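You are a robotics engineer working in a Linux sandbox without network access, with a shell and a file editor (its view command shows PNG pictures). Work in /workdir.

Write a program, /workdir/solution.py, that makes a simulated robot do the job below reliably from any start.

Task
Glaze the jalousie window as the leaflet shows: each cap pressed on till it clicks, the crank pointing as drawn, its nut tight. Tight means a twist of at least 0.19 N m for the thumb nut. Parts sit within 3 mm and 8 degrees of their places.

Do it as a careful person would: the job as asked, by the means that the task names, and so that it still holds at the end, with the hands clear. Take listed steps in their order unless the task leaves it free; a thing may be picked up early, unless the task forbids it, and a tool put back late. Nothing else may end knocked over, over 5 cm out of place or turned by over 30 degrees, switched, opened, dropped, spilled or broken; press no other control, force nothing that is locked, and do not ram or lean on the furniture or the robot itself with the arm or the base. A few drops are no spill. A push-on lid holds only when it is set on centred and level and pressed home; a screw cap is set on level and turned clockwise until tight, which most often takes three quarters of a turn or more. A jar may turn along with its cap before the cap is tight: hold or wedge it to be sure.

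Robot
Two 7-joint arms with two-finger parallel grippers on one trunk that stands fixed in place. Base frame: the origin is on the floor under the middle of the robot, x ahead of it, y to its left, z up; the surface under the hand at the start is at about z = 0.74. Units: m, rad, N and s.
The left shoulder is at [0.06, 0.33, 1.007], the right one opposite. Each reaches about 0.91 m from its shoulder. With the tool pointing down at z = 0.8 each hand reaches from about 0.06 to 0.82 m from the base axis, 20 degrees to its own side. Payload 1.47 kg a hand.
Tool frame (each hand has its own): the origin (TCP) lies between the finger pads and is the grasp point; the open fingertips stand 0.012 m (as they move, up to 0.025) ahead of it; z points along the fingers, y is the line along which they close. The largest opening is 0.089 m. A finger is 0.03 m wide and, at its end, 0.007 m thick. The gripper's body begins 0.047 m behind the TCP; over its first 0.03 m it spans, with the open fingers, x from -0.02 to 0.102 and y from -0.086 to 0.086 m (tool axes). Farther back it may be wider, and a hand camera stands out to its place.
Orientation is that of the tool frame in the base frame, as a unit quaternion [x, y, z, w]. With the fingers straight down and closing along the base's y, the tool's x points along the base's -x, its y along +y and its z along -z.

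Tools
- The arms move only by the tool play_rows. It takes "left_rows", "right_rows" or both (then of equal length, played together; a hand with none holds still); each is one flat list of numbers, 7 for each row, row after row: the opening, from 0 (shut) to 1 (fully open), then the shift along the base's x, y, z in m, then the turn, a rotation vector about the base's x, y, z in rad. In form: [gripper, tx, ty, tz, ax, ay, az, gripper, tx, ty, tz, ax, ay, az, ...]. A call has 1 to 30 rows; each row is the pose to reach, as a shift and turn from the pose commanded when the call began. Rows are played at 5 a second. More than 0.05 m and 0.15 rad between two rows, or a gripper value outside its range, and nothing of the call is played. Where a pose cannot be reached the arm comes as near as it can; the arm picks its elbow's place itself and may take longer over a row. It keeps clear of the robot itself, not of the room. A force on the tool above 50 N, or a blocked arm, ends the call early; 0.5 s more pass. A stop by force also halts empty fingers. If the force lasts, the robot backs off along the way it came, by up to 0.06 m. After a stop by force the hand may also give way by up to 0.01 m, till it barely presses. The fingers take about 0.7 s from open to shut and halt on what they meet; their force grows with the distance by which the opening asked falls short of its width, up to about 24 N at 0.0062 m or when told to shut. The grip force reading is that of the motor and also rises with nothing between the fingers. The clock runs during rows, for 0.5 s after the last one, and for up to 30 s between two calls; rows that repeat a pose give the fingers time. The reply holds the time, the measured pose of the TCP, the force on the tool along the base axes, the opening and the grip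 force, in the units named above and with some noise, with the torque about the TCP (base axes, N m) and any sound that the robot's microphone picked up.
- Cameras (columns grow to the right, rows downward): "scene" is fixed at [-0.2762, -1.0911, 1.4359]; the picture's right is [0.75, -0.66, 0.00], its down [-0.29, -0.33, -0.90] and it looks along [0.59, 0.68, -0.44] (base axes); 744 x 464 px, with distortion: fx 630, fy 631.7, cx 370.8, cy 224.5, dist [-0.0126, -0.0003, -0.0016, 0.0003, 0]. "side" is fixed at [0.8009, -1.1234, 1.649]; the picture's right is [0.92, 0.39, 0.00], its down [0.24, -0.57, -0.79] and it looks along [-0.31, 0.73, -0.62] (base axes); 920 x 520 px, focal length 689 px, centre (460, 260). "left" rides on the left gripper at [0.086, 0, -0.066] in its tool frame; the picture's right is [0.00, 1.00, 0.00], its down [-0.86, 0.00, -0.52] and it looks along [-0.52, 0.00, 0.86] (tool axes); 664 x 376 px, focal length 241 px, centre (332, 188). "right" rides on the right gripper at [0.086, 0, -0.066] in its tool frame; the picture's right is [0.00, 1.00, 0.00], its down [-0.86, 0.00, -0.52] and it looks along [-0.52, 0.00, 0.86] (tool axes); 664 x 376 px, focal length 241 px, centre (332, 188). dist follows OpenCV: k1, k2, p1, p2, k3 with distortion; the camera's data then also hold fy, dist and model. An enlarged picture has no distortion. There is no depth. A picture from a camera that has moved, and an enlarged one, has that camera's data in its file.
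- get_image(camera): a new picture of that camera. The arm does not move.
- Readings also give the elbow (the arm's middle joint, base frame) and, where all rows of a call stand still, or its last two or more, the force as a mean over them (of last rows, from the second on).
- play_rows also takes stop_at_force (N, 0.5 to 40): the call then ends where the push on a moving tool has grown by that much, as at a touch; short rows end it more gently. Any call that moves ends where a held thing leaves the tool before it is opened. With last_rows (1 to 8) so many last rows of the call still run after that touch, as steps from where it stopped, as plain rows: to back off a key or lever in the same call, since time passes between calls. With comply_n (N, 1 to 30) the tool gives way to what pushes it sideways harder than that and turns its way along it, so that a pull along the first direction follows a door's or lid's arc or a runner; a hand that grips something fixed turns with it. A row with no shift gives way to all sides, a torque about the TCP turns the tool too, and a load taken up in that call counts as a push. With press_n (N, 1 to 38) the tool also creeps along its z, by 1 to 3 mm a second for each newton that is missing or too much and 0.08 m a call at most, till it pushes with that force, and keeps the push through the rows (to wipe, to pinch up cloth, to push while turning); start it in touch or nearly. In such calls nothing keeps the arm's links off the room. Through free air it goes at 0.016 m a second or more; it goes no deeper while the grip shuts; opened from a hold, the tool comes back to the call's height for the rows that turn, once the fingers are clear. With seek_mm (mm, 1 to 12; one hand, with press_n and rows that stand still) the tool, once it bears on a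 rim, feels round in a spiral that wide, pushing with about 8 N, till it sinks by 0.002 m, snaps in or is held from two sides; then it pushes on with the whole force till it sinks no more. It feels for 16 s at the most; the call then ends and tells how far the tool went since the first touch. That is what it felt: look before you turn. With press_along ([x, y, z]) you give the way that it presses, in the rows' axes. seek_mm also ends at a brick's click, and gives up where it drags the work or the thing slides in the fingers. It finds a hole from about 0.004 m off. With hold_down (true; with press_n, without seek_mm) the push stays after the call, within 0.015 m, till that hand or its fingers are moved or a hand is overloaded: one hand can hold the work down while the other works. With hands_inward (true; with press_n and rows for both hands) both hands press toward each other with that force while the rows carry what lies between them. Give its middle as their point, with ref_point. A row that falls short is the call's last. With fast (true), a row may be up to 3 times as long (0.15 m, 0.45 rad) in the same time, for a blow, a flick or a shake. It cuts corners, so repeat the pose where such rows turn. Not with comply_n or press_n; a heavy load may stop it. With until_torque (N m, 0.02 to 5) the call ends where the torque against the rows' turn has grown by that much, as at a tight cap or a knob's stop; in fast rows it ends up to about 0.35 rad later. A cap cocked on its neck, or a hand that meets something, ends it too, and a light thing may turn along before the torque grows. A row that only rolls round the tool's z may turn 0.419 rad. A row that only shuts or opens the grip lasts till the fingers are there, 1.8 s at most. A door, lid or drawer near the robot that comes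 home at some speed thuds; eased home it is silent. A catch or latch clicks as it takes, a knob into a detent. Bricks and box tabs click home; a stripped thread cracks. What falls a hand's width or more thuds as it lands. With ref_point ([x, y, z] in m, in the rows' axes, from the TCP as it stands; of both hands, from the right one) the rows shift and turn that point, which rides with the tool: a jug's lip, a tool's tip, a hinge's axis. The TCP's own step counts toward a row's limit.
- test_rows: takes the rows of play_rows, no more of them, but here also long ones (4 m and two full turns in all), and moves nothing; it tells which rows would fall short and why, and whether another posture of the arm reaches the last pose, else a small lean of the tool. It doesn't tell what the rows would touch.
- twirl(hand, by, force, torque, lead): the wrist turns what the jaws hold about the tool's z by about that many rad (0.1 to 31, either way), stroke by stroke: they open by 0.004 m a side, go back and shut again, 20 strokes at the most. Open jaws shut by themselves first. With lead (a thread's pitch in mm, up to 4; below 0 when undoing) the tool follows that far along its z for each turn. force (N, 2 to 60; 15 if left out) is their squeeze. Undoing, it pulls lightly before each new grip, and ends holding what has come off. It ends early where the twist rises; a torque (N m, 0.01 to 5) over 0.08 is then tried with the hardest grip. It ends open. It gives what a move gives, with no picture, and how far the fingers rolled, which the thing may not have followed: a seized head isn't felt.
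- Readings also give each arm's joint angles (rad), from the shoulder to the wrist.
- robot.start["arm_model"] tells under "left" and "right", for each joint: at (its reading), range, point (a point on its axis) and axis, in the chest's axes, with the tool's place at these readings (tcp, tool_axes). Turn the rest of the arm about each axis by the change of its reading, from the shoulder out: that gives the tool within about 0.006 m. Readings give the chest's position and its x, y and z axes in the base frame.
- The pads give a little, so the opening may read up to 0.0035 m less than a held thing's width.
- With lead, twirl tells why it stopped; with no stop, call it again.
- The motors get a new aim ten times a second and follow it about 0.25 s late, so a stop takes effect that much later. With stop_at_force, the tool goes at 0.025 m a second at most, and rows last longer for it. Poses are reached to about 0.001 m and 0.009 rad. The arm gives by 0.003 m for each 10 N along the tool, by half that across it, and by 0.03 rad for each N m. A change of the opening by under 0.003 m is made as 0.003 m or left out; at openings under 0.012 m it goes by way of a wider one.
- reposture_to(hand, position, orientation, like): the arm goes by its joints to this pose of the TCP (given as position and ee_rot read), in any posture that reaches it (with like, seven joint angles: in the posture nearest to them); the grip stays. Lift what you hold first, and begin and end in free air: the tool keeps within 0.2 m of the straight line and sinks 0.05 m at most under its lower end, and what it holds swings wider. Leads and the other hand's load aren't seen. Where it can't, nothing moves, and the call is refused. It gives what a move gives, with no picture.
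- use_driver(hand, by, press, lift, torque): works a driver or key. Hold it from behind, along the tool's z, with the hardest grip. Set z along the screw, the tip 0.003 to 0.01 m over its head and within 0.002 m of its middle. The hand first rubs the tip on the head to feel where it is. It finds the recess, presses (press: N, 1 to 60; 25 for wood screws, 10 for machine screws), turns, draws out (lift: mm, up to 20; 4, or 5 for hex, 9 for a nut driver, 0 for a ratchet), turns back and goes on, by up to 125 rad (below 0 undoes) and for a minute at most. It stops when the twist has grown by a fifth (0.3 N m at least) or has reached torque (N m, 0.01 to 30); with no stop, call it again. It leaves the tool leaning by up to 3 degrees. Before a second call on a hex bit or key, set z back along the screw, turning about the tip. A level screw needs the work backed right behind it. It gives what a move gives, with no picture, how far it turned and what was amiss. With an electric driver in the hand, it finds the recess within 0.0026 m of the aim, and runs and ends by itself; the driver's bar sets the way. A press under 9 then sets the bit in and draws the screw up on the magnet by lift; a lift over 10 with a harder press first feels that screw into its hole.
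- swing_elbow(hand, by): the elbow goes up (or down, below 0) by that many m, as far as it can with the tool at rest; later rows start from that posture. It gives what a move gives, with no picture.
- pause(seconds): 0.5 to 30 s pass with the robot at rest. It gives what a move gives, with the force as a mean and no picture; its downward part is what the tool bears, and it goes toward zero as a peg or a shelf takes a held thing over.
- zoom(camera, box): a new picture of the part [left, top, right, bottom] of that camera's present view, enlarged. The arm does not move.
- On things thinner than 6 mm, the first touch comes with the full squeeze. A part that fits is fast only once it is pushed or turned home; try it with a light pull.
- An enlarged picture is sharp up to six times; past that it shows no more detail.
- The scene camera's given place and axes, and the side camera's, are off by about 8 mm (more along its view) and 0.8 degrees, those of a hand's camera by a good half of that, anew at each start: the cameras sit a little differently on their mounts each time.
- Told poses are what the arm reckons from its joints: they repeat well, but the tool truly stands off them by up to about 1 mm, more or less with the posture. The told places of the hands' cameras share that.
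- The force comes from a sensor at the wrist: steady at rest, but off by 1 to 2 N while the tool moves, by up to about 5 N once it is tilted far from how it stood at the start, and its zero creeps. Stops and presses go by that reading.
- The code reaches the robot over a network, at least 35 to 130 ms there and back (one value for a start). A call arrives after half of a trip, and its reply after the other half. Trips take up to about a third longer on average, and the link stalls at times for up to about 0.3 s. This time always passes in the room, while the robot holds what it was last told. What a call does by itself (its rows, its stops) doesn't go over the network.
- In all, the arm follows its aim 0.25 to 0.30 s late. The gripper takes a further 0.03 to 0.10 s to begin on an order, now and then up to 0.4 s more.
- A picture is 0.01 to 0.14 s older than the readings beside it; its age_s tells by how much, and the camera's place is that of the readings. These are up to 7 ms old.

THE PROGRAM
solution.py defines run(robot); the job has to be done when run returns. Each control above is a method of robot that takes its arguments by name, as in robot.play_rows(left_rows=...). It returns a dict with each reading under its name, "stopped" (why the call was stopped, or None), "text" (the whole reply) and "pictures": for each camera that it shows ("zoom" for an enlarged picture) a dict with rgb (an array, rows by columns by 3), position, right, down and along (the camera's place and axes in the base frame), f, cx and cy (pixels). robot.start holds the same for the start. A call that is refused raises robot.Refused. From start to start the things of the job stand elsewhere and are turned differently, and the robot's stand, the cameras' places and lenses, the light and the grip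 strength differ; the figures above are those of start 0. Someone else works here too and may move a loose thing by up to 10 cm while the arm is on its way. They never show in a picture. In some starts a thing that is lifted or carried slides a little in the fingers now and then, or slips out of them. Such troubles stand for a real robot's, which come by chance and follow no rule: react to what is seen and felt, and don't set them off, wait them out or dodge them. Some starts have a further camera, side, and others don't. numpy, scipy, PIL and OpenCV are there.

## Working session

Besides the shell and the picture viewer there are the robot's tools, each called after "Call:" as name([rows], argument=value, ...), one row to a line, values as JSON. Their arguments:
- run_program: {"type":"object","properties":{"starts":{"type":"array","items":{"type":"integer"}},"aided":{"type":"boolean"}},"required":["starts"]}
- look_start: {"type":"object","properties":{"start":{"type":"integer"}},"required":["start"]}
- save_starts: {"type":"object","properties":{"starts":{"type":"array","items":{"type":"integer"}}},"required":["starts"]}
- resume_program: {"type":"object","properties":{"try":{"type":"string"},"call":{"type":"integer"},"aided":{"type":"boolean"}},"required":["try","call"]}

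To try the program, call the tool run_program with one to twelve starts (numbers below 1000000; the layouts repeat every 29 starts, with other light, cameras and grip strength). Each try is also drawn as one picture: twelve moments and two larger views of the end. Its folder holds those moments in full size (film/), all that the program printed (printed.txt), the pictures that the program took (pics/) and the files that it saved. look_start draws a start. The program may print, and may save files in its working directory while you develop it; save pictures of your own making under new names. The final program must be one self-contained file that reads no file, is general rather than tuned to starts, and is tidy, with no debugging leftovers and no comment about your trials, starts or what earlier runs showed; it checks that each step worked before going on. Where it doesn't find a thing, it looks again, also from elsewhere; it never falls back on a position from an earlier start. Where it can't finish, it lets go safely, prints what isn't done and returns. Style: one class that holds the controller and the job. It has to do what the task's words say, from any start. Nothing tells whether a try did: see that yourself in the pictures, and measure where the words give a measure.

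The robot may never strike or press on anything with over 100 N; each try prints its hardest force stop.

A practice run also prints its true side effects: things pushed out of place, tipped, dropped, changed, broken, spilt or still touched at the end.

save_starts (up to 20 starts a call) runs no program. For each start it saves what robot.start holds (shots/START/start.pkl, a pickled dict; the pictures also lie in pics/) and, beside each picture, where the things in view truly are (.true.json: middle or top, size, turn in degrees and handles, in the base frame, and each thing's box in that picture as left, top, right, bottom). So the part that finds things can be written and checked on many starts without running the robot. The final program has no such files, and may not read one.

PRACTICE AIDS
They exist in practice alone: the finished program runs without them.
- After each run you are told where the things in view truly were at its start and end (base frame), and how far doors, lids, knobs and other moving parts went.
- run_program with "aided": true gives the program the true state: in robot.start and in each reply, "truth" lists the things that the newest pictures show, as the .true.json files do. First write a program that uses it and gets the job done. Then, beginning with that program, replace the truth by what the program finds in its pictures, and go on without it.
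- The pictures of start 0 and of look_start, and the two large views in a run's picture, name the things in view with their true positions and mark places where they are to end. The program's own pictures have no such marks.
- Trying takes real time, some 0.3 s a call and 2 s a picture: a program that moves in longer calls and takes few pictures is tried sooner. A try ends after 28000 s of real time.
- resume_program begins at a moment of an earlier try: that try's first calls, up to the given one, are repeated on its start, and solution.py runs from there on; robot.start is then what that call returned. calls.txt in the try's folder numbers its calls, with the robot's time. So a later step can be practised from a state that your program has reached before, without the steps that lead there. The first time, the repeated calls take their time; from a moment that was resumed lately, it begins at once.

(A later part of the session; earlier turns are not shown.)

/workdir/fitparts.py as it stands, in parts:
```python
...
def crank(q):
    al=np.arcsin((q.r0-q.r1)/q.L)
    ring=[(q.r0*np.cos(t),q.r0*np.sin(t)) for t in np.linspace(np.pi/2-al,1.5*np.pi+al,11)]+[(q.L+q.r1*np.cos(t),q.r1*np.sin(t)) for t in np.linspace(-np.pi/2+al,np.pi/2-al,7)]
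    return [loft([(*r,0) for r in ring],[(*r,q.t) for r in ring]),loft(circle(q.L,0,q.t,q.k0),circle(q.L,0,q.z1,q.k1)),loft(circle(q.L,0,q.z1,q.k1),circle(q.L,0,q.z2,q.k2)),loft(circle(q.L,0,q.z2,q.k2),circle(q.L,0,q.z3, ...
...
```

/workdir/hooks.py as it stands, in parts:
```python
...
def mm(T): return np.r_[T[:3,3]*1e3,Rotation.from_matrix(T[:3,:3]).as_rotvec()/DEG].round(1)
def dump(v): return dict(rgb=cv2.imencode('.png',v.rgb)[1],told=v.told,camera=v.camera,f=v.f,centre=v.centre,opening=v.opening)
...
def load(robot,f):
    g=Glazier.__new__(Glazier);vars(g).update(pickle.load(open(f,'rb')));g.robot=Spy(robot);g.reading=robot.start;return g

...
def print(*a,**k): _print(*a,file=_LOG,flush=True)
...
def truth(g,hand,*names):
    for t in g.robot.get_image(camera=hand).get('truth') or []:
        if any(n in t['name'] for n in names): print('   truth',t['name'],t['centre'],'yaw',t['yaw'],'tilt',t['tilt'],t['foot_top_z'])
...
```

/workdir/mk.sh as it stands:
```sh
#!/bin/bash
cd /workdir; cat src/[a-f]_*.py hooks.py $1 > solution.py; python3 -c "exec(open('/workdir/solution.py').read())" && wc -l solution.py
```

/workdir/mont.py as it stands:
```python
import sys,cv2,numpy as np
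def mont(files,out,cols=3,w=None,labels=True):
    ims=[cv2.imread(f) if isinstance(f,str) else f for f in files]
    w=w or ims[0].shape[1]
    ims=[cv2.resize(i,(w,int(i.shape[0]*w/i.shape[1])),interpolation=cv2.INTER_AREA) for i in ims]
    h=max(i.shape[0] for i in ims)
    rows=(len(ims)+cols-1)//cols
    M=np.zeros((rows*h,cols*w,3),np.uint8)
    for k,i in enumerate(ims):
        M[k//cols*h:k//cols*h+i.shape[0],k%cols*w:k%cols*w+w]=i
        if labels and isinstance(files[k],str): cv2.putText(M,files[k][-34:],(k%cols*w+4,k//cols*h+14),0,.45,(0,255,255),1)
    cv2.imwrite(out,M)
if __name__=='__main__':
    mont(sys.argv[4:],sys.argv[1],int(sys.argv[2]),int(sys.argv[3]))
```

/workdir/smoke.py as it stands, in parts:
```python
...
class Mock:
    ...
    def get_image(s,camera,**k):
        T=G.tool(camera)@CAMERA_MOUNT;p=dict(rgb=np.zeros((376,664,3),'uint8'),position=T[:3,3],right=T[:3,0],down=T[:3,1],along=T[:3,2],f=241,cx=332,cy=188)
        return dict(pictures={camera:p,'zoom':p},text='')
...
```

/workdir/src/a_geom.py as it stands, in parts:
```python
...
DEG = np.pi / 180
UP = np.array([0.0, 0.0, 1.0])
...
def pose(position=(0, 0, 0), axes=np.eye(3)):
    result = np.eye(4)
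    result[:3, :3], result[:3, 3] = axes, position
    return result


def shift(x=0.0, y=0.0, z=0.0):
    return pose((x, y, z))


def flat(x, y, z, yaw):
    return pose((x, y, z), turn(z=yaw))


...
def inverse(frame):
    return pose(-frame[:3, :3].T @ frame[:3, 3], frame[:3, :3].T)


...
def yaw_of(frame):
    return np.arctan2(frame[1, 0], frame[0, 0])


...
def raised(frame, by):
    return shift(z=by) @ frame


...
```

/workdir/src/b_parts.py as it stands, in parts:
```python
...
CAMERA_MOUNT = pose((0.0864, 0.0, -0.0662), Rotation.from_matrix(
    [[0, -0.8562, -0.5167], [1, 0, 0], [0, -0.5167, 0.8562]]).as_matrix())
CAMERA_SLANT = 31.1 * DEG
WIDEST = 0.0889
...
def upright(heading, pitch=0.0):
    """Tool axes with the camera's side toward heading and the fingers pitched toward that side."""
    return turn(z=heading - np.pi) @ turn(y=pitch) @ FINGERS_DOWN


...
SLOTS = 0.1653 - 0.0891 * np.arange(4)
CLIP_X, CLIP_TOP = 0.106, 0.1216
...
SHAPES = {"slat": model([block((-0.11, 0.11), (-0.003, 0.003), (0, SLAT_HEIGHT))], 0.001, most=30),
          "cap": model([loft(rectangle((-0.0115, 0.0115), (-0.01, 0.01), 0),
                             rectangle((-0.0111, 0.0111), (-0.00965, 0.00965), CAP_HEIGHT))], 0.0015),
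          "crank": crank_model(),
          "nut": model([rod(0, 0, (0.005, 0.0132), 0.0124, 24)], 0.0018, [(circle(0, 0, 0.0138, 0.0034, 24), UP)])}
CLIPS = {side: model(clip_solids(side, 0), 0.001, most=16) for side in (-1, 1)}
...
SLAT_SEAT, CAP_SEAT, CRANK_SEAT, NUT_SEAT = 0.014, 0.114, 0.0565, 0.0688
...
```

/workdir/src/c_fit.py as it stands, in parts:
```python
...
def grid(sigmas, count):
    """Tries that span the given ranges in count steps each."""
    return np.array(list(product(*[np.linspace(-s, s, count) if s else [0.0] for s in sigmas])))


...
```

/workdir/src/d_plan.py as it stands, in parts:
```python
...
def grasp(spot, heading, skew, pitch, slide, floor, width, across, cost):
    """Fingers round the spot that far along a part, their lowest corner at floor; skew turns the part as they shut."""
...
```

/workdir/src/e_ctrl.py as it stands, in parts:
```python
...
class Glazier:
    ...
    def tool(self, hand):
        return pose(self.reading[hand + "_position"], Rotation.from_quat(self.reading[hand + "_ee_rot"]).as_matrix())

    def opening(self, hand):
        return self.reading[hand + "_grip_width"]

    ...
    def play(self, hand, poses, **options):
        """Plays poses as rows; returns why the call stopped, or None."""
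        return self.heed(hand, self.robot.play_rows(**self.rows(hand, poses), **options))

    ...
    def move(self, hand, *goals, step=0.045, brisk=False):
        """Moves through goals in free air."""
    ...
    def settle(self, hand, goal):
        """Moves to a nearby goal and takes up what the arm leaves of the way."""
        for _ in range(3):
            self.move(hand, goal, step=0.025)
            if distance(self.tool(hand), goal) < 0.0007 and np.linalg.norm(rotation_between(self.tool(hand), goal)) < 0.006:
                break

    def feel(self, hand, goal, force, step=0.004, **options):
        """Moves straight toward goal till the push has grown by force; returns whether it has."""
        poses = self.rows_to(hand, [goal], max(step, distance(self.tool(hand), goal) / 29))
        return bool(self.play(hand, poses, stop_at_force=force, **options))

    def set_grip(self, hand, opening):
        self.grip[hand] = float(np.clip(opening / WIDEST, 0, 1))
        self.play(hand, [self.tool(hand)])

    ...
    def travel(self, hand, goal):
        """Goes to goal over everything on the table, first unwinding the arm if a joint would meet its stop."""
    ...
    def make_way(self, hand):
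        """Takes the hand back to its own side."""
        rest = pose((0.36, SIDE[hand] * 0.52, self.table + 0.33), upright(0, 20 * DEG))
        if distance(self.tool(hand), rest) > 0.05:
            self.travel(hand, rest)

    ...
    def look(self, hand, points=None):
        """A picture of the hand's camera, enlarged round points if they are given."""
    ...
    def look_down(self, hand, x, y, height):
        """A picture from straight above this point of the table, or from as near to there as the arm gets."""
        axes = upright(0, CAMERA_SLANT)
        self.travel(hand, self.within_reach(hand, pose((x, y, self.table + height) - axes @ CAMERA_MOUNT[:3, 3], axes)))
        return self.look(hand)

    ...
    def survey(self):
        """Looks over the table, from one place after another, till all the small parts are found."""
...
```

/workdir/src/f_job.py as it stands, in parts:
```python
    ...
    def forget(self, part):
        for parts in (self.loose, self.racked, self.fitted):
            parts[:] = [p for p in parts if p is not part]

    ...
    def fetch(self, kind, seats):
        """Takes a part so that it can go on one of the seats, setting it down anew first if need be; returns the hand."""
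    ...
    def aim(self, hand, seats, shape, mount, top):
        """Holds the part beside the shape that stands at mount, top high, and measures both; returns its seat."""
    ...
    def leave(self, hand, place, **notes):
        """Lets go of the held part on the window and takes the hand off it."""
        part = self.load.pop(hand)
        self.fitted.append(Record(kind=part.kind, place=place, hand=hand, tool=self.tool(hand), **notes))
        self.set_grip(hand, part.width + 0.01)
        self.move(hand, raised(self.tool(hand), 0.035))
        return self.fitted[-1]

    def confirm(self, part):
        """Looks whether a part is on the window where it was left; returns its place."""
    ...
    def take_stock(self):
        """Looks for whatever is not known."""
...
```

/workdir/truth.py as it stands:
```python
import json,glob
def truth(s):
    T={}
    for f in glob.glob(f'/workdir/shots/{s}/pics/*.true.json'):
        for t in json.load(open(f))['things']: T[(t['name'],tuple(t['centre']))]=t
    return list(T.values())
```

View /workdir/v/a.png

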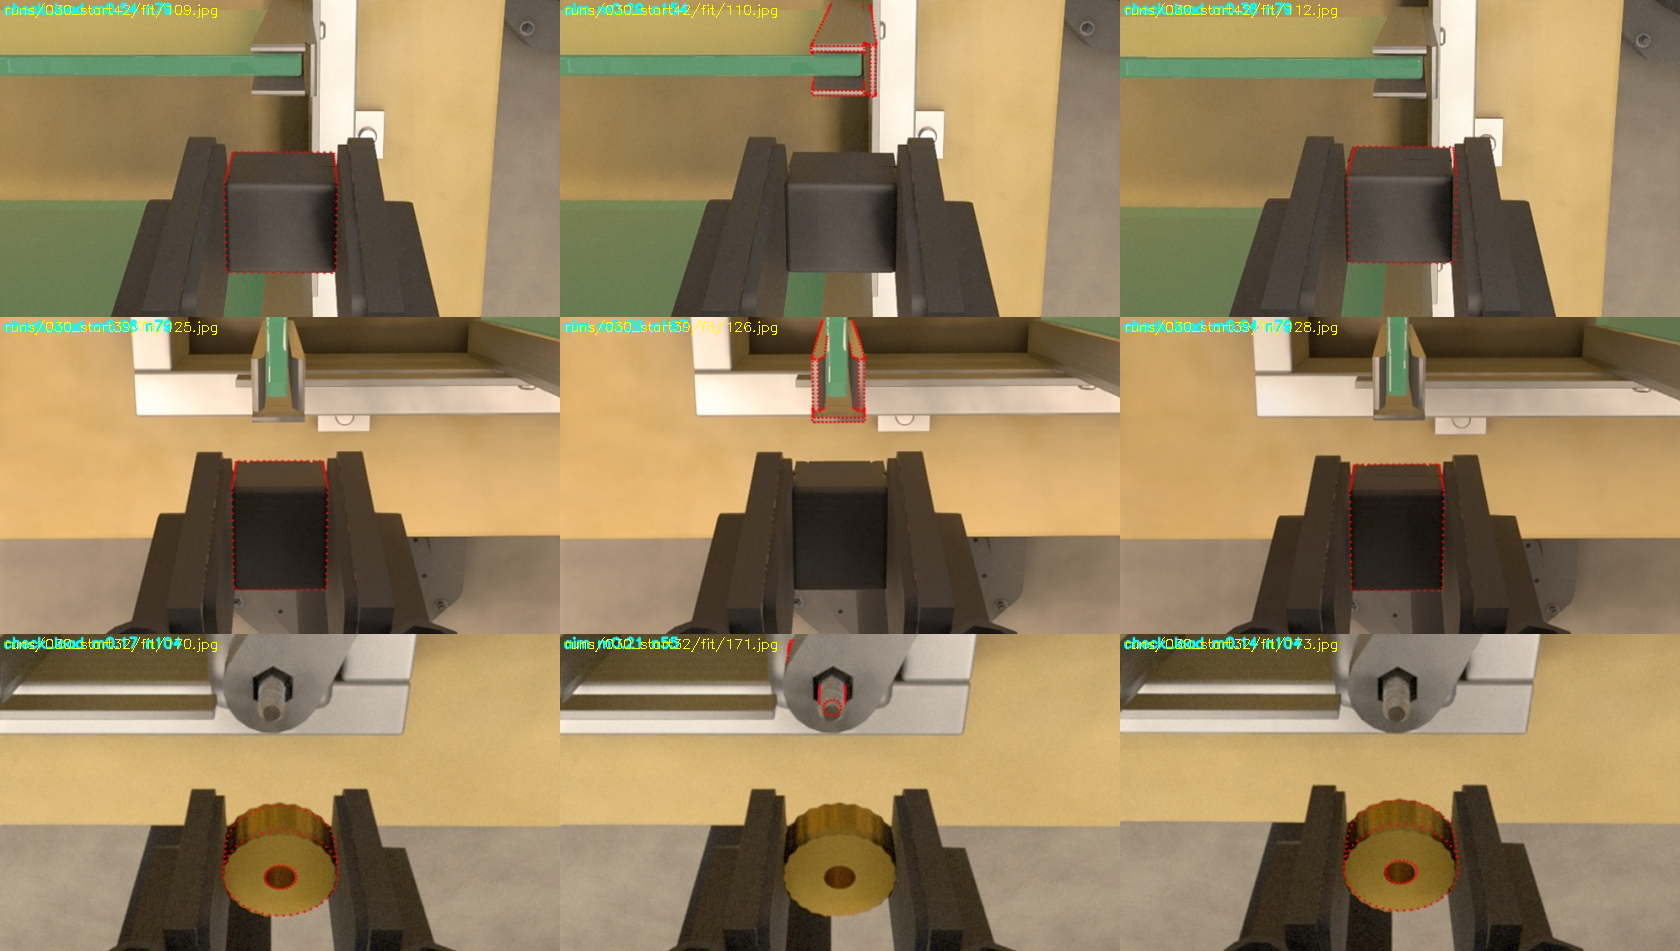

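```bash
cd /workdir; W=190 ./lg runs/030_start37 | grep -B14 -A3 "^ \[489\]"; W=190 ./lg runs/030_start41 | grep -B4 -A14 "left the tool"; W=190 ./lg runs/030_start39 | grep -B4 -A8 "left the tool"; rm -f v/a.png; python3 -c "
import cv2,numpy as np
a=[cv2.resize(cv2.imread(f'runs/030_start32/fit/{n}.jpg')[20:370,220:440],None,fx=2,fy=2) for n in ('170','171','173','174')]
cv2.imwrite('v/a.png',np.hstack(a))"
```

```text
 take [460] cap at [368.2 -272.7 0.4] right cost 0.7 pitch 20 slide 0 w 20 open 34 head 0
 part#192 cap True m0.36 g0.81 n92 [366.5 -270.1 738.6 -0.7]
 lifted t= 552.2 20.4 28.1 [0.6, -0.5, 1.0]
 fit#193 [472] sight_frame m0.28 n338 d [0.2 0.9 0.4 0.1 -0. -0.1]
 fit#194 [473] check_load m0.56 n79 d [1.7 -0.1 -0.5 -0.1 -0.2 0. ]
 fit#195 [473] aim m0.23 n179 d [-0.6 0.1 0. -0. -0. 0. ]
 [476] t=561.3 {f: 3} STOP row 9 force []
 [476] lower to 2.6 f3 -> 2.7 [-0.2 -0.4 2.7 -0. 0.1 0.2] [1.1, -0.3, 1.0] STOP
 [477] t=563.9 {f: 15} STOP row 10 force ['heard: snap']
 [477] lower to -18.0 f15 -> 1.4 [-0.1 0. 1.4 0.2 0. 0.1] [1.4, -0.3, 0.5] STOP
 fit#196 [480] confirm m0.68 n92 d [0.1 1. 4.4 -0.4 2.2 -0.2]
== near_cap_1: call 480 t=566 real=499
 take [480] cap at [410.3 -318.2 0.9] right cost 1.1 pitch 20 slide -4 w 20 open 34 head 1
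 part#197 cap True m0.38 g0.82 n92 [408.6 -315.9 738.6 1.1]
 [489] t=578.7 {'fast': False} STOP stopped in row 1 (right hand): the force on the tool passed its limit at 50 N (the readings are from after the stop); the commanded pose is now the measur
near cap 2: the right hand did not get through: stopped in row 1 (right hand): the force on the tool passed its limit at 50 N (the readings are from after the stop); the commanded pose is no
 fit#198 [493] sight_frame m0.23 n366 d [0.2 1.5 0.5 0.1 -0. -0.1]
 fit#199 [494] check_load m0.27 n79 d [0.9 -0.3 -0.5 0. 0.3 -0. ]
== the_crank: call 423 t=497 real=419
 take [423] nut at [485.3 -20.4 0. ] right cost 0.1 pitch 0 slide 0 w 25 open 39 head 75
 part#113 nut True m0.34 g0.04 n104 [485.1 -20.5 738.8 0. ]
 lifted t= 505.7 24.9 1.2 [-0.4, 0.4, -0.2]
 [432] t=506.6 {'fast': True} STOP stopped in row 1 (right hand): the held thing left the tool; the commanded pose is now the measured one []
the thumb nut: the nut slipped from the fingers
 fit#114 [437] sight_frame m0.27 n561 d [-0.9 -0.8 -1.2 -0. -0. 0. ]
 fit#115 [440] sight_frame m0.40 n266 d [0.6 0.4 -0.2 -0. 0. -0.1]
 fit#116 [443] sight_frame m0.27 n434 d [-0.8 0.5 1.1 0. -0.1 0. ]
 fit#117 [446] sight_frame m0.28 n559 d [-0.4 0.4 -0.4 -0. -0. -0.1]
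 [449] REPOSTURE [-0.009, -0.375, -0.197, 2.227, -0.003, 0.939, -0.201]
 fit#118 [451] sight_frame m0.31 n489 d [-0.5 0.2 -0.9 -0. -0.1 0.1]
 fit#119 [454] sight_frame m0.26 n759 d [-0.1 -0. 1.8 -0.1 0. -0.1]
 fit#120 [457] sight_frame m0.31 n332 d [-0.5 0.5 0.6 -0. -0.1 -0.1]
 part#121 nut False m0.15 g0.00 n104 [505.3 -22.3 738.8 0. ]
the thumb nut: no part that is needed is in sight and in reach
 fit#122 [461] sight_frame m0.26 n590 d [-1.3 -0.4 -0.9 -0. -0. -0. ]
 fit#123 [464] sight_frame m0.44 n225 d [0.3 0.9 -0.3 -0. -0. -0. ]
 fit#124 [467] sight_frame m0.23 n433 d [-0.4 0.2 0.6 -0. -0.1 -0. ]
 fit#45 [89] sight_frame m0.29 n611 d [0.9 0.6 -1.1 0. -0.1 -0. ]
 part#46 cap True m0.54 g0.66 n119 [413.8 -377.5 740.1 56.4]
 take [90] cap at [491.4 -172.1 140.1] right cost 3.0 pitch 40 slide 0 w 20 open 38 head 152
 part#47 cap True m0.69 g0.96 n92 [492.2 -171. 740.2 140.2]
 [98] t=95.9 {'fast': False} STOP stopped in row 1 (right hand): the held thing left the tool; the commanded pose is now the measured one []
clearing the frame: the cap slipped from the fingers
 fit#48 [103] find_holder m0.30 n337 d [-2.3 0.1 -0. -0. -0. -1. ]
 fit#49 [103] find_holder m0.44 n350 d [9.5 -0. -0.1 -0. -0. -0.9]
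 fit#50 [103] find_holder m0.40 n348 d [10.1 0.1 -0.1 0. 0. -1. ]
 fit#51 [103] find_holder m0.37 n341 d [-3. -0.1 -0.1 -0. -0. -0.9]
 fit#52 [103] find_holder m0.43 n360 d [-2.4 -0. -0.1 -0. -0. -0.9]
 fit#53 [103] find_holder m0.39 n360 d [-1.8 0.1 -0.1 0. -0. -1. ]
 fit#54 [103] find_holder m0.29 n341 d [-8.9 -0.3 -0. -0. -0. -0.7]
--
== near_cap_4: call 530 t=639 real=520
 take [530] crank at [473.7 -507.2 -124. ] right cost 0.2 pitch 20 slide 0 w 24 open 38 head 56
 part#172 crank True m0.40 g0.82 n194 [475.3 -506.1 740.3 -124.1]
 lifted t= 647.8 24.4 28.3 [0.1, 0.5, 0.7]
 [539] t=650.3 {'fast': True} STOP stopped in row 10 (right hand): the held thing left the tool; the commanded pose is now the measured one ['heard: thud']
the crank: the crank slipped from the fingers
 fit#173 [543] sight_frame m0.30 n598 d [-0.6 -0.2 -1.8 -0.1 -0. 0. ]
 part#174 crank True m0.40 g0.75 n222 [479. -391. 740.2 -95.9]
 part#175 nut True m0.28 g0.00 n104 [610.9 -369.8 740.1 -0. ]
 take [545] crank at [479. -391. -95.9] right cost 0.2 pitch 20 slide 0 w 24 open 38 head 84
 part#176 crank True m0.45 g0.82 n194 [479.9 -389. 740.3 -96. ]
 lifted t= 665.5 24.4 28.4 [-0.1, 0.4, 0.5]
 fit#177 [557] sight_frame m0.29 n237 d [-0.3 1. 0.1 0. -0. -0.1]
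```

View /workdir/v/a.png

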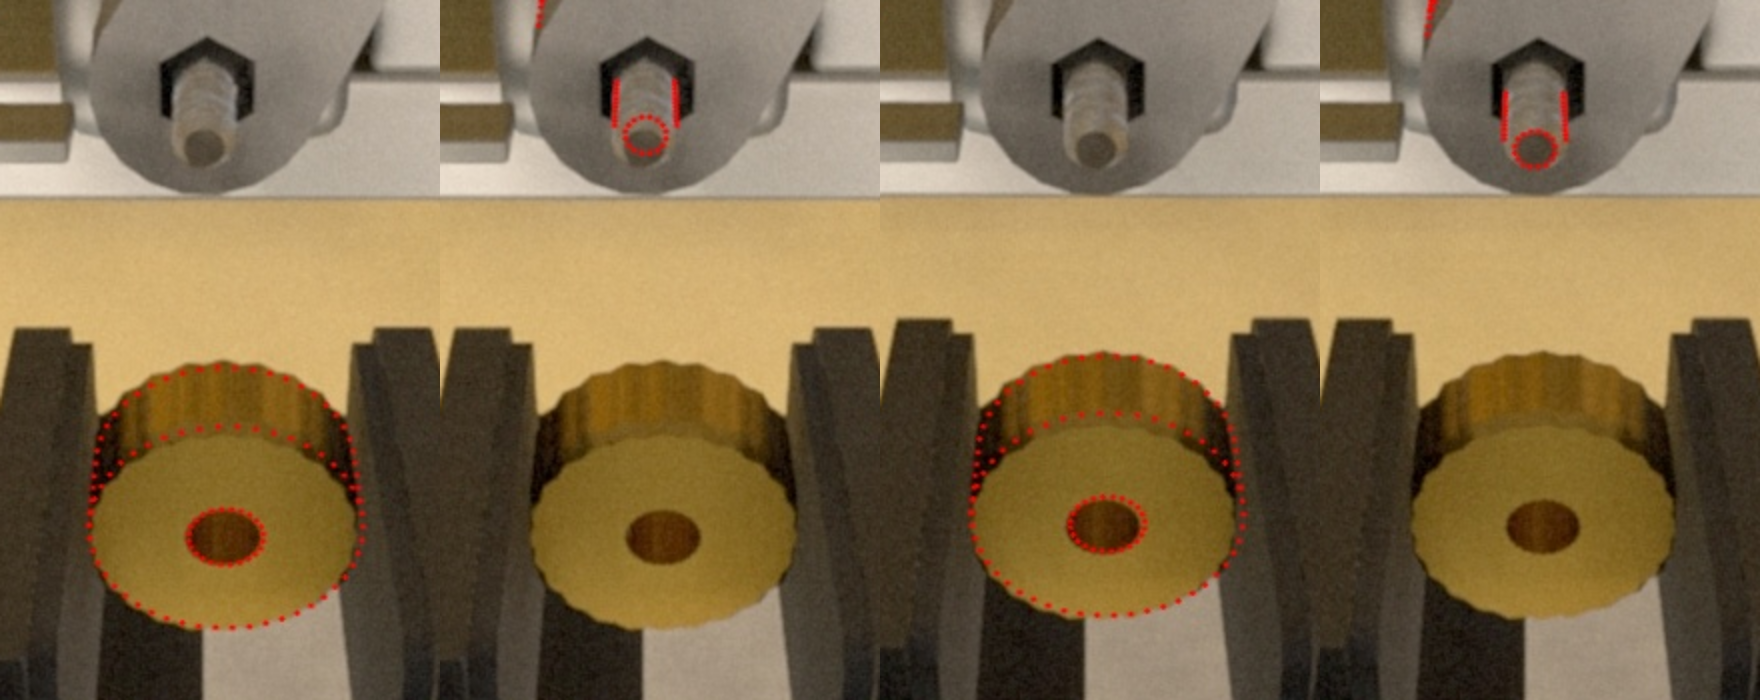

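```bash
cd /workdir; cat > e9.py <<'E'
@guarded
def run(robot):
    g=load(robot,'/workdir/runs/030_start37/near_cap_1.pkl')
    print([ (p.kind,mm(p.place)[[0,1,5]]) for p in g.loose])
    _p=g.heed
    def heed(hand,r):
        print('  ',r['t'],r[hand+'_position'],r[hand+'_force'],r[hand+'_ft_torque'],r[hand+'_grip_width'],r[hand+'_grasp_force'],r[hand+'_joint angles'],r[hand+'_elbow'],r['stopped']);return _p(hand,r)
    g.heed=heed
    place=g.frame@shift(-CLIP_X,SLOTS[1],CAP_SEAT)
    try: g.fetch('cap',[place,place@flat(0,0,0,np.pi)])
    finally: truth(g,'right','cap','crank','nut')
E
./mk.sh e9.py
```

```text
1607 solution.py
```

Call:
resume_program(try="030_start37", call=480, aided=true)

```text
start 37: the program ran to its end; ended at 579 s after 10 calls; force stops 0; side effects: jl cap5 is still touched; picture: runs/031_start37/film.png
truly, at the start (base frame, m): green slat middle [0.469, 0.346, 0.798], turned -69.0 degrees; green slat middle [0.497, 0.271, 0.798], turned -69.0 degrees; frosted slat middle [0.455, 0.383, 0.798], turned -69.0 degrees; frosted slat middle [0.483, 0.309, 0.798], turned -69.0 degrees; window crank middle [0.532, -0.17, 0.757], turned -162.0 degrees; clip cap middle [0.572, -0.531, 0.748], turned -11.0 degrees; clip cap middle [0.756, -0.411, 0.748], turned -75.0 degrees; clip cap middle [0.607, -0.261, 0.748], turned -138.0 degrees; clip cap middle [0.3, -0.217, 0.748], turned 133.0 degrees; clip cap middle [0.506, -0.058, 0.748], turned -98.0 degrees; clip cap middle [0.436, -0.014, 0.748], turned -105.0 degrees; clip cap middle [0.468, -0.114, 0.748], turned -84.0 degrees; clip cap middle [0.548, -0.252, 0.748], turned -76.0 degrees; thumb nut middle [0.411, -0.092, 0.747], turned -179.0 degrees; slat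 holder middle [0.476, 0.327, 0.76], turned -69.0 degrees
truly, at the end (base frame, m): green slat middle [0.466, 0.071, 0.804], turned -90.0 degrees; green slat middle [0.465, 0.16, 0.804], turned -90.0 degrees; frosted slat middle [0.465, -0.107, 0.804], turned -90.0 degrees; frosted slat middle [0.465, -0.018, 0.804], turned -90.0 degrees; window crank middle [0.47, -0.346, 0.757], turned 180.0 degrees; clip cap middle [0.571, 0.071, 0.863], turned 90.0 degrees; clip cap middle [0.571, 0.16, 0.863], turned -90.0 degrees; clip cap middle [0.571, -0.018, 0.863], turned 90.0 degrees; clip cap middle [0.3, -0.217, 0.748], turned 133.0 degrees; clip cap middle [0.571, -0.107, 0.863], turned -91.0 degrees; clip cap middle [0.41, -0.316, 0.778], turned 92.0 degrees; clip cap middle [0.359, 0.16, 0.863], turned -90.0 degrees; clip cap middle [0.548, -0.252, 0.748], turned -76.0 degrees; thumb nut middle [0.486, -0.271, 0.747], turned -178.0 degrees; slat holder middle [0.476, 0.328, 0.76], turned -70.0 degrees
real 374
```

```bash
cd /workdir; W=260 ./lg; sed -n 480,490p runs/030_start37/calls.txt
```

```text
[('crank', array([501.2, -347.7, 179.8])), ('nut', array([487.7, -272.1, 0. ])), ('cap', array([410.3, -318.2, 0.9])), ('cap', array([550.5, -253.6, 14.1])), ('cap', array([300.9, -218.4, 43.3]))]
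 take [0] cap at [410.3 -318.2 0.9] right cost 1.1 pitch 20 slide -4 w 20 open 34 head 1
 570.1 [0.4027, -0.3189, 0.8049] [1.1, -0.1, 0.8] [0.01, 0.18, 0.0] 0.0344 0.0 [0.246, -0.188, -0.384, 2.944, -0.658, 0.031, 0.497] [0.0579, -0.3511, 1.3039] None
 part#1 cap True m0.35 g0.82 n92 [409. -315.9 738.6 1.5]
 571.1 [0.4014, -0.3156, 0.8052] [1.1, -0.4, 0.5] [0.04, 0.17, 0.01] 0.0344 0.0 [0.248, -0.194, -0.377, 2.95, -0.661, 0.031, 0.499] [0.0559, -0.3511, 1.3039] None
 572.0 [0.4015, -0.3158, 0.8053] [1.2, -0.1, 0.5] [0.02, 0.19, 0.0] 0.0344 0.0 [0.297, -0.199, -0.422, 2.948, -0.62, 0.044, 0.452] [0.0562, -0.3538, 1.3041] None
 572.9 [0.4011, -0.3168, 0.805] [1.1, -0.3, 0.7] [0.03, 0.17, 0.0] 0.0344 0.1 [0.246, -0.195, -0.38, 2.951, -0.661, 0.028, 0.494] [0.0561, -0.3508, 1.3041] None
 575.5 [0.4012, -0.3163, 0.7709] [1.1, -0.2, 0.6] [0.02, 0.17, 0.01] 0.0344 0.1 [-0.086, 0.068, -0.164, 2.724, -1.749, -0.108, 1.496] [0.1299, -0.3449, 1.2959] None
 576.6 [0.4004, -0.3158, 0.7708] [1.1, -0.3, 0.5] [0.04, 0.16, 0.01] 0.0199 27.4 [-0.086, 0.066, -0.164, 2.726, -1.749, -0.106, 1.496] [0.1299, -0.3449, 1.2959] None
 579.2 [0.401, -0.3155, 0.8004] [1.3, 0.0, 0.5] [0.0, 0.2, 0.0] 0.0199 27.9 [0.29, -0.171, -0.428, 2.944, -0.663, 0.016, 0.492] [0.0629, -0.3521, 1.3041] None
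 lifted t= 579.2 19.9 27.9 [1.3, 0.0, 0.5]
 truth window crank [0.47, -0.346, 0.757] yaw 180.0 tilt 0 [0.74, 0.774]
 truth clip cap [0.571, 0.071, 0.863] yaw 90.0 tilt 0 [0.855, 0.872]
 truth clip cap [0.571, 0.16, 0.863] yaw -90.0 tilt 0 [0.855, 0.872]
 truth clip cap [0.571, -0.018, 0.863] yaw 90.0 tilt 0 [0.855, 0.872]
 truth clip cap [0.3, -0.217, 0.748] yaw 133.0 tilt 0 [0.74, 0.757]
 truth clip cap [0.571, -0.107, 0.863] yaw -91.0 tilt 0 [0.855, 0.872]
 truth clip cap [0.41, -0.316, 0.778] yaw 92.0 tilt 0 [0.77, 0.787]
 truth clip cap [0.359, 0.16, 0.863] yaw -90.0 tilt 0 [0.855, 0.872]
 truth clip cap [0.548, -0.252, 0.748] yaw -76.0 tilt 0 [0.74, 0.757]
 truth thumb nut [0.486, -0.271, 0.747] yaw -178.0 tilt 0 [0.74, 0.754]
480 566.3 s zoom
481 566.7 s test_rows
482 570.0 s play_rows
483 570.1 s zoom
484 571.2 s play_rows
485 572.0 s play_rows
486 572.9 s play_rows
487 575.4 s play_rows
488 576.4 s play_rows
489 578.7 s play_rows
490 586.1 s play_rows
```

```bash
cd /workdir; python3 - <<'E'
import pickle,numpy as np
np.set_printoptions(precision=3,suppress=True,linewidth=200)
s=pickle.load(open('shots/0/start.pkl','rb'))
m=s['arm_model']['right']
for k,v in m.items(): print(k,np.array(v))
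E
cat off.py; sed -n 1,30p t5.py
```

```text
at [ 1.035 -0.413 -0.368  2.065 -0.147  1.465 -2.43 ]
range [[-3.054  3.054]
 [-2.025  2.059]
 [-3.054  3.054]
 [-0.052  3.159]
 [-3.054  3.054]
 [-1.658  3.107]
 [-3.054  3.054]]
point [[ 0.06  -0.33   0.   ]
 [ 0.06  -0.33   0.   ]
 [-0.    -0.431  0.268]
 [ 0.039 -0.402  0.288]
 [ 0.31  -0.183  0.328]
 [ 0.31  -0.183  0.328]
 [ 0.368 -0.134  0.232]]
axis [[ 0.     0.     1.   ]
 [-0.86   0.51   0.   ]
 [-0.205 -0.345  0.916]
 [-0.634  0.759  0.144]
 [ 0.753  0.649 -0.105]
 [-0.653  0.757 -0.001]
 [ 0.002 -0.    -1.   ]]
slides [False False False False False False False]
tcp [ 0.368 -0.134  0.082]
tool_axes [[-1.    -0.    -0.002]
 [-0.     1.    -0.   ]
 [ 0.002 -0.    -1.   ]]
import sys,os,pickle
os.chdir('/tmp');exec(open('/workdir/solution.py').read());os.chdir('/workdir')
print=_print
class R:
    Refused=RuntimeError
def state(f,start=0):
    r=R();r.start=pickle.load(open(f'/workdir/shots/{start}/start.pkl','rb'));return load(r,f)
import glob,pickle,time,sys
exec(''.join(open(f).read() for f in sorted(glob.glob('/workdir/src/[a-f]_*.py'))))
from truth import truth
np.set_printoptions(precision=3,suppress=True,linewidth=200)
FC=[(.4655,-.0047),(.415,.147),(.465,.195),(.565,.09),(.565,.095),(.515,.045),(.565,.05),(.465,-.004),(.47,-.005),(.565,-.055),(.565,-.05),(.613,-.055),(.515,.245),(.625,-.005),(.615,.047)]
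NAME={'clip cap':'cap','thumb nut':'nut','window crank':'crank'}
def desc(p):
    if p is None: return 'NONE'
    g=p.grasp;T=p.part.place@g.tool;return f"{p.hand} cost {p.cost:.1f} pitch {g.pitch/DEG:.0f} slide {g.slide*1e3:.0f} w {g.width*1e3:.0f} across {g.across*1e3:.0f} open {p.opening*1e3:.0f} head {wrap(lean_and_spin(T[:3,:3])[1]+np.pi)/DEG:.0f}"
def world(s):
    st=pickle.load(open(f'shots/{s}/start.pkl','rb'));g=Glazier(Record(start=st));F=flat(*FC[s],.74,0);g.frame=F;g.leaflet=F@flat(.24,0,0,0)
    for t in truth(s):
        if t['name'] in NAME:
            k=NAME[t['name']];g.loose.append(Record(kind=k,place=flat(*t['centre'][:2],.74,(t['yaw']+(90 if k=='cap' else 0))*DEG)@shift(-.028*(k=='crank'))))
    return g,F
if __name__=='__main__':
  for s in range(15):
    g,F=world(s)
    print('layout',s,len(g.loose),'in frame:',[p.kind for p in g.loose if g.in_frame(p)])
    for p in g.loose:
        t0=time.time();pl=g.plan_any([p])
        if pl is None or pl.cost>3: print('  ',p.kind,(inverse(F)@p.place)[:2,3],desc(pl),round(time.time()-t0,2))
        if pl is None or pl.cost>6:
            d=g.plan_drag(p);print('      drag',d and (d.hand,d.way,d.grasp.slide,d.grasp.pitch/DEG),round(time.time()-t0,2))
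            if d: p.place=shift(*d.way)@p.place;print('      then',desc(g.plan_any([p])))
```

```bash
cd /workdir; grep "^==" runs/030_start38/log.txt | head -8; cat > e10.py <<'E'
@guarded
def run(robot):
    g=load(robot,'/workdir/runs/030_start38/slat_4.pkl')
    errs=[(0,0),(1,0),(0,1),(-1.5,1),(2,0),(0,-2.5),(-3,0),(2,2)]
    for (side,slot),e in zip(product((1,-1),range(4)),errs):
        mount=g.frame@shift(0,SLOTS[slot]);place=mount@shift(side*CLIP_X,0,CAP_SEAT);seats=[place,place@flat(0,0,0,np.pi)]
        g.take_stock()
        hand=g.fetch('cap',seats);seat=g.aim(hand,seats,CLIPS[side],mount,CLIP_TOP);held=g.load[hand].held
        g.settle(hand,raised(shift(e[0]*1e-3,e[1]*1e-3)@seat,0.0106)@inverse(held))
        c=g.clicks;t=g.reading['t']
        g.play(hand,[g.tool(hand)]*8,press_n=16,seek_mm=3,press_along=[0,0,-1])
        print('ERR',e,'dt',round(g.reading['t']-t,1),'clicks',g.clicks-c,mm(inverse(seat)@g.tool(hand)@held),g.reading[hand+'_force'],[l for l in g.reading['text'].split('\n') if not l.startswith(('left','right','chest'))])
        cap=g.leave(hand,place);g.confirm(cap)
    truth(g,'right','cap')
E
./mk.sh e10.py
```

```text
== clearing_the_frame: call 80 t=76 real=81
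== slat_1: call 105 t=110 real=108
== slat_2: call 133 t=144 real=135
== slat_3: call 159 t=176 real=161
== slat_4: call 186 t=212 real=191
== far_cap_1: call 209 t=243 real=216
== far_cap_2: call 228 t=268 real=235
== far_cap_3: call 247 t=292 real=254
1610 solution.py
```

Call:
resume_program(try="030_start38", call=186, aided=true)

```text
start 38: the program ran to its end; ended at 412 s after 152 calls; force stops 0; side effects: none; picture: runs/032_start38/film.png
truly, at the start (base frame, m): green slat middle [0.6, 0.304, 0.798], turned -98.0 degrees; green slat middle [0.589, 0.225, 0.798], turned -98.0 degrees; frosted slat middle [0.605, 0.344, 0.798], turned -98.0 degrees; frosted slat middle [0.595, 0.264, 0.798], turned -98.0 degrees; window crank middle [0.731, -0.314, 0.757], turned -75.0 degrees; clip cap middle [0.425, -0.36, 0.748], turned 148.0 degrees; clip cap middle [0.572, -0.318, 0.748], turned -27.0 degrees; clip cap middle [0.476, -0.371, 0.748], turned -167.0 degrees; clip cap middle [0.674, -0.371, 0.748], turned 140.0 degrees; clip cap middle [0.821, -0.39, 0.748], turned -14.0 degrees; clip cap middle [0.669, -0.436, 0.748], turned -108.0 degrees; clip cap middle [0.397, -0.293, 0.748], turned 74.0 degrees; clip cap middle [0.589, -0.432, 0.748], turned 91.0 degrees; thumb nut middle [0.589, -0.239, 0.747], turned -17.0 degrees; slat holder middle [0.597, 0.284, 0.76], turned -98.0 degrees
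truly, at the end (base frame, m): green slat middle [0.566, 0.02, 0.804], turned -90.0 degrees; green slat middle [0.564, 0.11, 0.804], turned -90.0 degrees; frosted slat middle [0.566, -0.157, 0.804], turned -90.0 degrees; frosted slat middle [0.565, -0.069, 0.804], turned -90.0 degrees; window crank middle [0.731, -0.314, 0.757], turned -75.0 degrees; clip cap middle [0.459, -0.068, 0.863], turned 90.0 degrees; clip cap middle [0.671, -0.157, 0.863], turned -90.0 degrees; clip cap middle [0.459, 0.021, 0.863], turned 90.0 degrees; clip cap middle [0.671, -0.068, 0.863], turned 90.0 degrees; clip cap middle [0.459, 0.11, 0.863], turned -90.0 degrees; clip cap middle [0.671, 0.11, 0.863], turned -90.0 degrees; clip cap middle [0.459, -0.157, 0.863], turned 91.0 degrees; clip cap middle [0.671, 0.021, 0.863], turned 89.0 degrees; thumb nut middle [0.51, -0.32, 0.747], turned -17.0 degrees
real 311
```

```bash
cd /workdir; W=620 ./lg | grep "^ERR\|confirm\|truth\|Error\|Trouble"
```

```text
ERR (0, 0) dt 6.0 clicks 1 [-0.1 0.3 0.6 0.1 0.3 -0.3] [0.9, -0.1, 0.7] ['t: 240.1', 'the right tool went since the first touch: [0.0002, -0.0001, -0.001]', 'heard: snap', 'stopped in row 8 (right hand): it sank and bears again, or is held from two sides; the commanded pose is now the measured one']
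 fit#5 [22] confirm m0.56 n92 d [-0.1 -0. 1.5 0.4 -2.2 0.1]
ERR (1, 0) dt 6.9 clicks 1 [-1.3 -0. -0.3 0. 0. -0.9] [0.7, 0.0, 1.6] ['t: 266.6', 'the right tool went since the first touch: [-0.003, -0.0007, -0.0067]', 'heard: snap', 'stopped in row 8 (right hand): it sank and bears again, or is held from two sides; the commanded pose is now the measured one']
 fit#10 [41] confirm m0.71 n92 d [0.3 0. 3.1 0.4 2.1 -0.7]
ERR (0, 1) dt 3.2 clicks 1 [-0.3 0. 0.6 0.1 0.4 -0.7] [0.9, 0.1, 0.9] ['t: 289.4', 'the right tool went since the first touch: [-0.0006, -0.0014, -0.0058]', 'heard: snap', 'stopped in row 8 (right hand): it sank and bears again, or is held from two sides; the commanded pose is now the measured one']
 fit#15 [61] confirm m0.71 n92 d [0.4 -0.1 3.3 -0.1 2.3 -0.1]
ERR (-1.5, 1) dt 6.2 clicks 1 [0.4 0.3 1.1 -0.1 -0.4 -0.4] [1.3, 0.2, 1.6] ['t: 316.5', 'the right tool went since the first touch: [0.0002, -0.0004, -0.001]', 'heard: snap', 'stopped in row 8 (right hand): it sank and bears again, or is held from two sides; the commanded pose is now the measured one']
 fit#20 [81] confirm m0.70 n92 d [0.5 -0.2 2.9 -0.8 2. -0.6]
ERR (2, 0) dt 3.3 clicks 1 [0.4 0.2 -0. 0.5 -0.1 0.1] [0.2, -0.4, 0.6] ['t: 340.1', 'the right tool went since the first touch: [-0.0012, -0.001, -0.0052]', 'heard: snap', 'stopped in row 8 (right hand): it sank and bears again, or is held from two sides; the commanded pose is now the measured one']
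 fit#25 [99] confirm m0.66 n94 d [-0.6 0.1 1.7 -0.1 -0.5 0.3]
ERR (0, -2.5) dt 4.6 clicks 1 [0.1 -0.8 1.2 0.8 0.6 -0.6] [0.3, 0.3, 1.5] ['t: 364.4', 'the right tool went since the first touch: [0.0001, 0.0001, -0.0009]', 'heard: snap', 'stopped in row 8 (right hand): it sank and bears again, or is held from two sides; the commanded pose is now the measured one']
 fit#30 [118] confirm m0.67 n94 d [-0.3 0.2 2. -0.1 -0.5 0.1]
ERR (-3, 0) dt 5.4 clicks 1 [-0.1 0.3 1.3 0.3 -0. -0.1] [1.3, 1.3, 0.5] ['t: 388.1', 'the right tool went since the first touch: [0.0027, -0.0006, -0.0064]', 'heard: snap', 'stopped in row 8 (right hand): it sank and bears again, or is held from two sides; the commanded pose is now the measured one']
 fit#35 [134] confirm m0.71 n92 d [0.3 -0.1 3.5 -0.1 2.4 0.2]
ERR (2, 2) dt 5.8 clicks 1 [0.3 -0.5 2.4 0. -0.3 -0.2] [2.9, 0.6, -0.2] ['t: 409.6', 'the right tool went since the first touch: [-0.0022, -0.0029, -0.0067]', 'heard: snap', 'stopped in row 8 (right hand): it sank and bears again, or is held from two sides; the commanded pose is now the measured one']
 fit#40 [151] confirm m0.71 n92 d [0.5 -0.1 3.4 -0.1 2.3 0.5]
 truth clip cap [0.459, -0.068, 0.863] yaw 90.0 tilt 0 [0.855, 0.872]
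 truth clip cap [0.671, -0.157, 0.863] yaw -90.0 tilt 0 [0.855, 0.872]
 truth clip cap [0.459, 0.021, 0.863] yaw 90.0 tilt 0 [0.855, 0.872]
 truth clip cap [0.671, -0.068, 0.863] yaw 90.0 tilt 0 [0.855, 0.872]
 truth clip cap [0.459, 0.11, 0.863] yaw -90.0 tilt 0 [0.855, 0.872]
 truth clip cap [0.671, 0.11, 0.863] yaw -90.0 tilt 0 [0.855, 0.872]
 truth clip cap [0.459, -0.157, 0.863] yaw 91.0 tilt 0 [0.855, 0.872]
 truth clip cap [0.671, 0.021, 0.863] yaw 89.0 tilt 0 [0.855, 0.872]
```

```bash
cd /workdir; cat > e11.py <<'E'
def lie(kind,axes):
    c=np.vstack([r for s in SHAPES[kind].solids for r in (s.bottom,s.top)])@axes.T
    lo,hi=c.min(0),c.max(0)
    return Record(place=pose((-(lo[0]+hi[0])/2,-(lo[1]+hi[1])/2,-lo[2]),axes),size=hi-lo)
def shots(g,tag,P):
    for i,(h,p,head) in enumerate(((0.3,CAMERA_SLANT,0),(0.13,0,0),(0.13,0,90*DEG),(0.13,0,-90*DEG))):
        axes=upright(head,p);g.grip['right']=1.0
        T=pose(P+h*UP-axes@CAMERA_MOUNT[:3,3],axes) if i==0 else pose(P+0.075*UP,axes)
        g.travel('right',T)
        r=0.055 if 'crank' in tag else 0.022
        v=g.look('right',P+grid([r,r,0],2)+0.01*UP);pickle.dump(dump(v),open(f'{tag}_{i}.pkl','wb'));cv2.imwrite(f'{tag}_{i}.png',v.rgb[...,::-1])
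def true(g,name,near):
    T=[t for t in g.robot.get_image(camera='right')['truth'] if name in t['name']]
    t=min(T,key=lambda t:np.linalg.norm(np.array(t['centre'][:2])-near[:2]));print('   truth',t['centre'],t['yaw'],t['tilt'],t['foot_top_z'],t.get('size'));return t
def flip(g,F,width,out,p1=-25,p2=55):
    # F: flat frame at the part's middle; camera toward +x
    a=grasp(0,0,0,p1*DEG,0.008*(1 if p1<0 else -1),0.0035,width,width,0);b=grasp(0,0,0,p2*DEG,-0.008*(1 if p1<0 else -1),0.0035,width,width,0)
    g.grip['right']=min(1,(width+0.014)/WIDEST);g.travel('right',raised(F@a.tool,0.05));g.settle('right',raised(F@a.tool,0.03));g.feel('right',F@a.tool,5)
    g.set_grip('right',0);print('  shut',g.opening('right'));g.move('right',raised(g.tool('right'),0.05))
    g.travel('right',raised(out@b.tool,0.04));g.feel('right',raised(out@b.tool,-0.005),2.5,0.002);print('  down',mm(inverse(out@b.tool)@g.tool('right')))
    g.set_grip('right',width+0.014);g.move('right',raised(g.tool('right'),0.05))
@guarded
def run(robot):
    g=load(robot,'/workdir/runs/030_start38/slat_4.pkl');g.make_way('left')
    g.loose=[];g.survey()
    cap=min((p for p in g.loose if p.kind=='cap'),key=lambda p:np.linalg.norm(p.place[:2,3]-(.572,-.318)))
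    nut=next(p for p in g.loose if p.kind=='nut');crank=next(p for p in g.loose if p.kind=='crank')
    print([(p.kind,mm(p.place)[[0,1,5]]) for p in g.loose])
    for part,name,width,out,F in ((cap,'cap',.02,flat(.5,-.5,g.table,0),cap.place),(nut,'nut',.025,flat(.6,-.52,g.table,0),nut.place),
                            (crank,'crank',.082,flat(.7,-.54,g.table,0),crank.place@flat(.029,0,0,90*DEG))):
        g.forget(part)
        if np.cos(yaw_of(F))<0: F=F@flat(0,0,0,np.pi)
        for k in range(4):
            print(name,k);flip(g,F,width,out)
            if k<2: shots(g,f'{name}{k}',out[:3,3])
            else: g.look_down('right',*out[:2,3],0.3)
            t=true(g,name,out[:3,3]);F=flat(*t['centre'][:2],g.table,0)
E
./mk.sh e11.py
```

```text
1633 solution.py
```

Call:
resume_program(try="030_start38", call=186, aided=true)

```text
start 38: the program ran to its end; ended at 427 s after 157 calls; force stops 0; side effects: none; picture: runs/033_start38/film.png
truly, at the start (base frame, m): green slat middle [0.6, 0.304, 0.798], turned -98.0 degrees; green slat middle [0.589, 0.225, 0.798], turned -98.0 degrees; frosted slat middle [0.605, 0.344, 0.798], turned -98.0 degrees; frosted slat middle [0.595, 0.264, 0.798], turned -98.0 degrees; window crank middle [0.731, -0.314, 0.757], turned -75.0 degrees; clip cap middle [0.425, -0.36, 0.748], turned 148.0 degrees; clip cap middle [0.572, -0.318, 0.748], turned -27.0 degrees; clip cap middle [0.476, -0.371, 0.748], turned -167.0 degrees; clip cap middle [0.674, -0.371, 0.748], turned 140.0 degrees; clip cap middle [0.821, -0.39, 0.748], turned -14.0 degrees; clip cap middle [0.669, -0.436, 0.748], turned -108.0 degrees; clip cap middle [0.397, -0.293, 0.748], turned 74.0 degrees; clip cap middle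 [0.589, -0.432, 0.748], turned 91.0 degrees; thumb nut middle [0.589, -0.239, 0.747], turned -17.0 degrees; slat holder middle [0.597, 0.284, 0.76], turned -98.0 degrees
truly, at the end (base frame, m): 
me,out[:3,3]);F=flat(*t['centre'][:2],g.table,0)
  File "solution.py", line 1610, in true
    t=min(T,key=lambda t:np.linalg.norm(np.array(t['centre'][:2])-near[:2]));print('   truth',t['centre'],t['yaw'],t['tilt'],t['foot_top_z'],t.get('size'));return t
ValueError: min() iterable argument is empty

real 161
```

```bash
cd /workdir; W=220 ./lg | grep -v "part#\|fit#"; d=$(ls -d runs/* | tail -1); rm -f v/a.png; python3 mont.py v/a.png 4 440 $d/{cap,nut,crank}{0,1}_{0,1,2,3}.png
```

```text
[('crank', array([725.6, -287. , -75.3])), ('nut', array([510.5, -321.1, -0. ])), ('cap', array([674.9, -373.1, 50.1])), ('cap', array([823. , -393. , 75.9])), ('cap', array([670.4, -438.5, -17.9])), ('cap', array([476.3
cap 0
 [29] t=237.6 {f: 5} STOP row 8 force []
 shut 0.02
 [34] t=250.6 {f: 2.5} STOP row 23 force []
 down [-1.2 0.3 0.2 0.2 0.1 -0.2]
 truth [0.506, -0.498, 0.751] -89.0 90 [0.74, 0.763] [0.02, 0.023, 0.017]
cap 1
 shut 0.02
 [59] t=287.4 {f: 2.5} STOP row 23 force []
 down [-3.4 0.2 2.2 0.2 0. 0.1]
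 truth [0.504, -0.498, 0.748] -90.0 180 [0.74, 0.757] [0.02, 0.023, 0.017]
cap 2
 shut 0.02
 [86] t=326.8 {f: 2.5} STOP row 23 force []
 down [-0.8 0.5 0.8 0.2 0. -0. ]
 truth [0.504, -0.499, 0.751] -88.0 90 [0.74, 0.763] [0.02, 0.023, 0.017]
cap 3
 shut 0.02
 [101] t=350.2 {f: 2.5} STOP row 23 force []
 down [-2.1 -0.5 2.2 -0.2 -0.2 -0.1]
 truth [0.503, -0.497, 0.748] -90.0 0 [0.74, 0.757] [0.02, 0.023, 0.017]
nut 0
 shut 0.0244
 [116] t=372.4 {f: 2.5} STOP row 23 force []
 down [-0.8 0.2 0.9 -0.1 0.3 0.1]
 truth [0.606, -0.517, 0.753] -90.0 90 [0.737, 0.768] [0.025, 0.025, 0.014]
nut 1
 shut 0.024
 [141] t=409.9 {f: 2.5} STOP row 23 force []
 down [-3.2 -0.5 1.5 -0. -0.1 0. ]
Traceback (most recent call last):
 File "solution.py", line 1575, in run
 try: f(robot)
 ~^^^^^^^
 File "solution.py", line 1633, in run
 t=true(g,name,out[:3,3]);F=flat(*t['centre'][:2],g.table,0)
 File "solution.py", line 1610, in true
 t=min(T,key=lambda t:np.linalg.norm(np.array(t['centre'][:2])-near[:2]));print(' truth',t['centre'],t['yaw'],t['tilt'],t['foot_top_z'],t.get('size'));return t
ValueError: min() iterable argument is empty
[ WARN:0@0.072] global loadsave.cpp:275 findDecoder imread_('runs/033_start38/crank0_0.png'): can't open/read file: check file path/integrity
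[ WARN:0@0.072] global loadsave.cpp:275 findDecoder imread_('runs/033_start38/crank0_1.png'): can't open/read file: check file path/integrity
[ WARN:0@0.072] global loadsave.cpp:275 findDecoder imread_('runs/033_start38/crank0_2.png'): can't open/read file: check file path/integrity
[ WARN:0@0.072] global loadsave.cpp:275 findDecoder imread_('runs/033_start38/crank0_3.png'): can't open/read file: check file path/integrity
[ WARN:0@0.072] global loadsave.cpp:275 findDecoder imread_('runs/033_start38/crank1_0.png'): can't open/read file: check file path/integrity
[ WARN:0@0.072] global loadsave.cpp:275 findDecoder imread_('runs/033_start38/crank1_1.png'): can't open/read file: check file path/integrity
[ WARN:0@0.072] global loadsave.cpp:275 findDecoder imread_('runs/033_start38/crank1_2.png'): can't open/read file: check file path/integrity
[ WARN:0@0.072] global loadsave.cpp:275 findDecoder imread_('runs/033_start38/crank1_3.png'): can't open/read file: check file path/integrity
Traceback (most recent call last):
  File "/workdir/mont.py", line 14, in <module>
    mont(sys.argv[4:],sys.argv[1],int(sys.argv[2]),int(sys.argv[3]))
    ~~~~^^^^^^^^^^^^^^^^^^^^^^^^^^^^^^^^^^^^^^^^^^^^^^^^^^^^^^^^^^^^
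  File "/workdir/mont.py", line 5, in mont
    ims=[cv2.resize(i,(w,int(i.shape[0]*w/i.shape[1])),interpolation=cv2.INTER_AREA) for i in ims]
                             ^^^^^^^
AttributeError: 'NoneType' object has no attribute 'shape'
```

View /workdir/v/a.png

```text
The path /workdir/v/a.png does not exist. Please provide a valid path.
```

```bash
cd /workdir; d=runs/033_start38; rm -f v/a.png; python3 mont.py v/a.png 4 440 $d/{cap,nut}{0,1}_{0,1,2,3}.png
```

```text
(no output)
```

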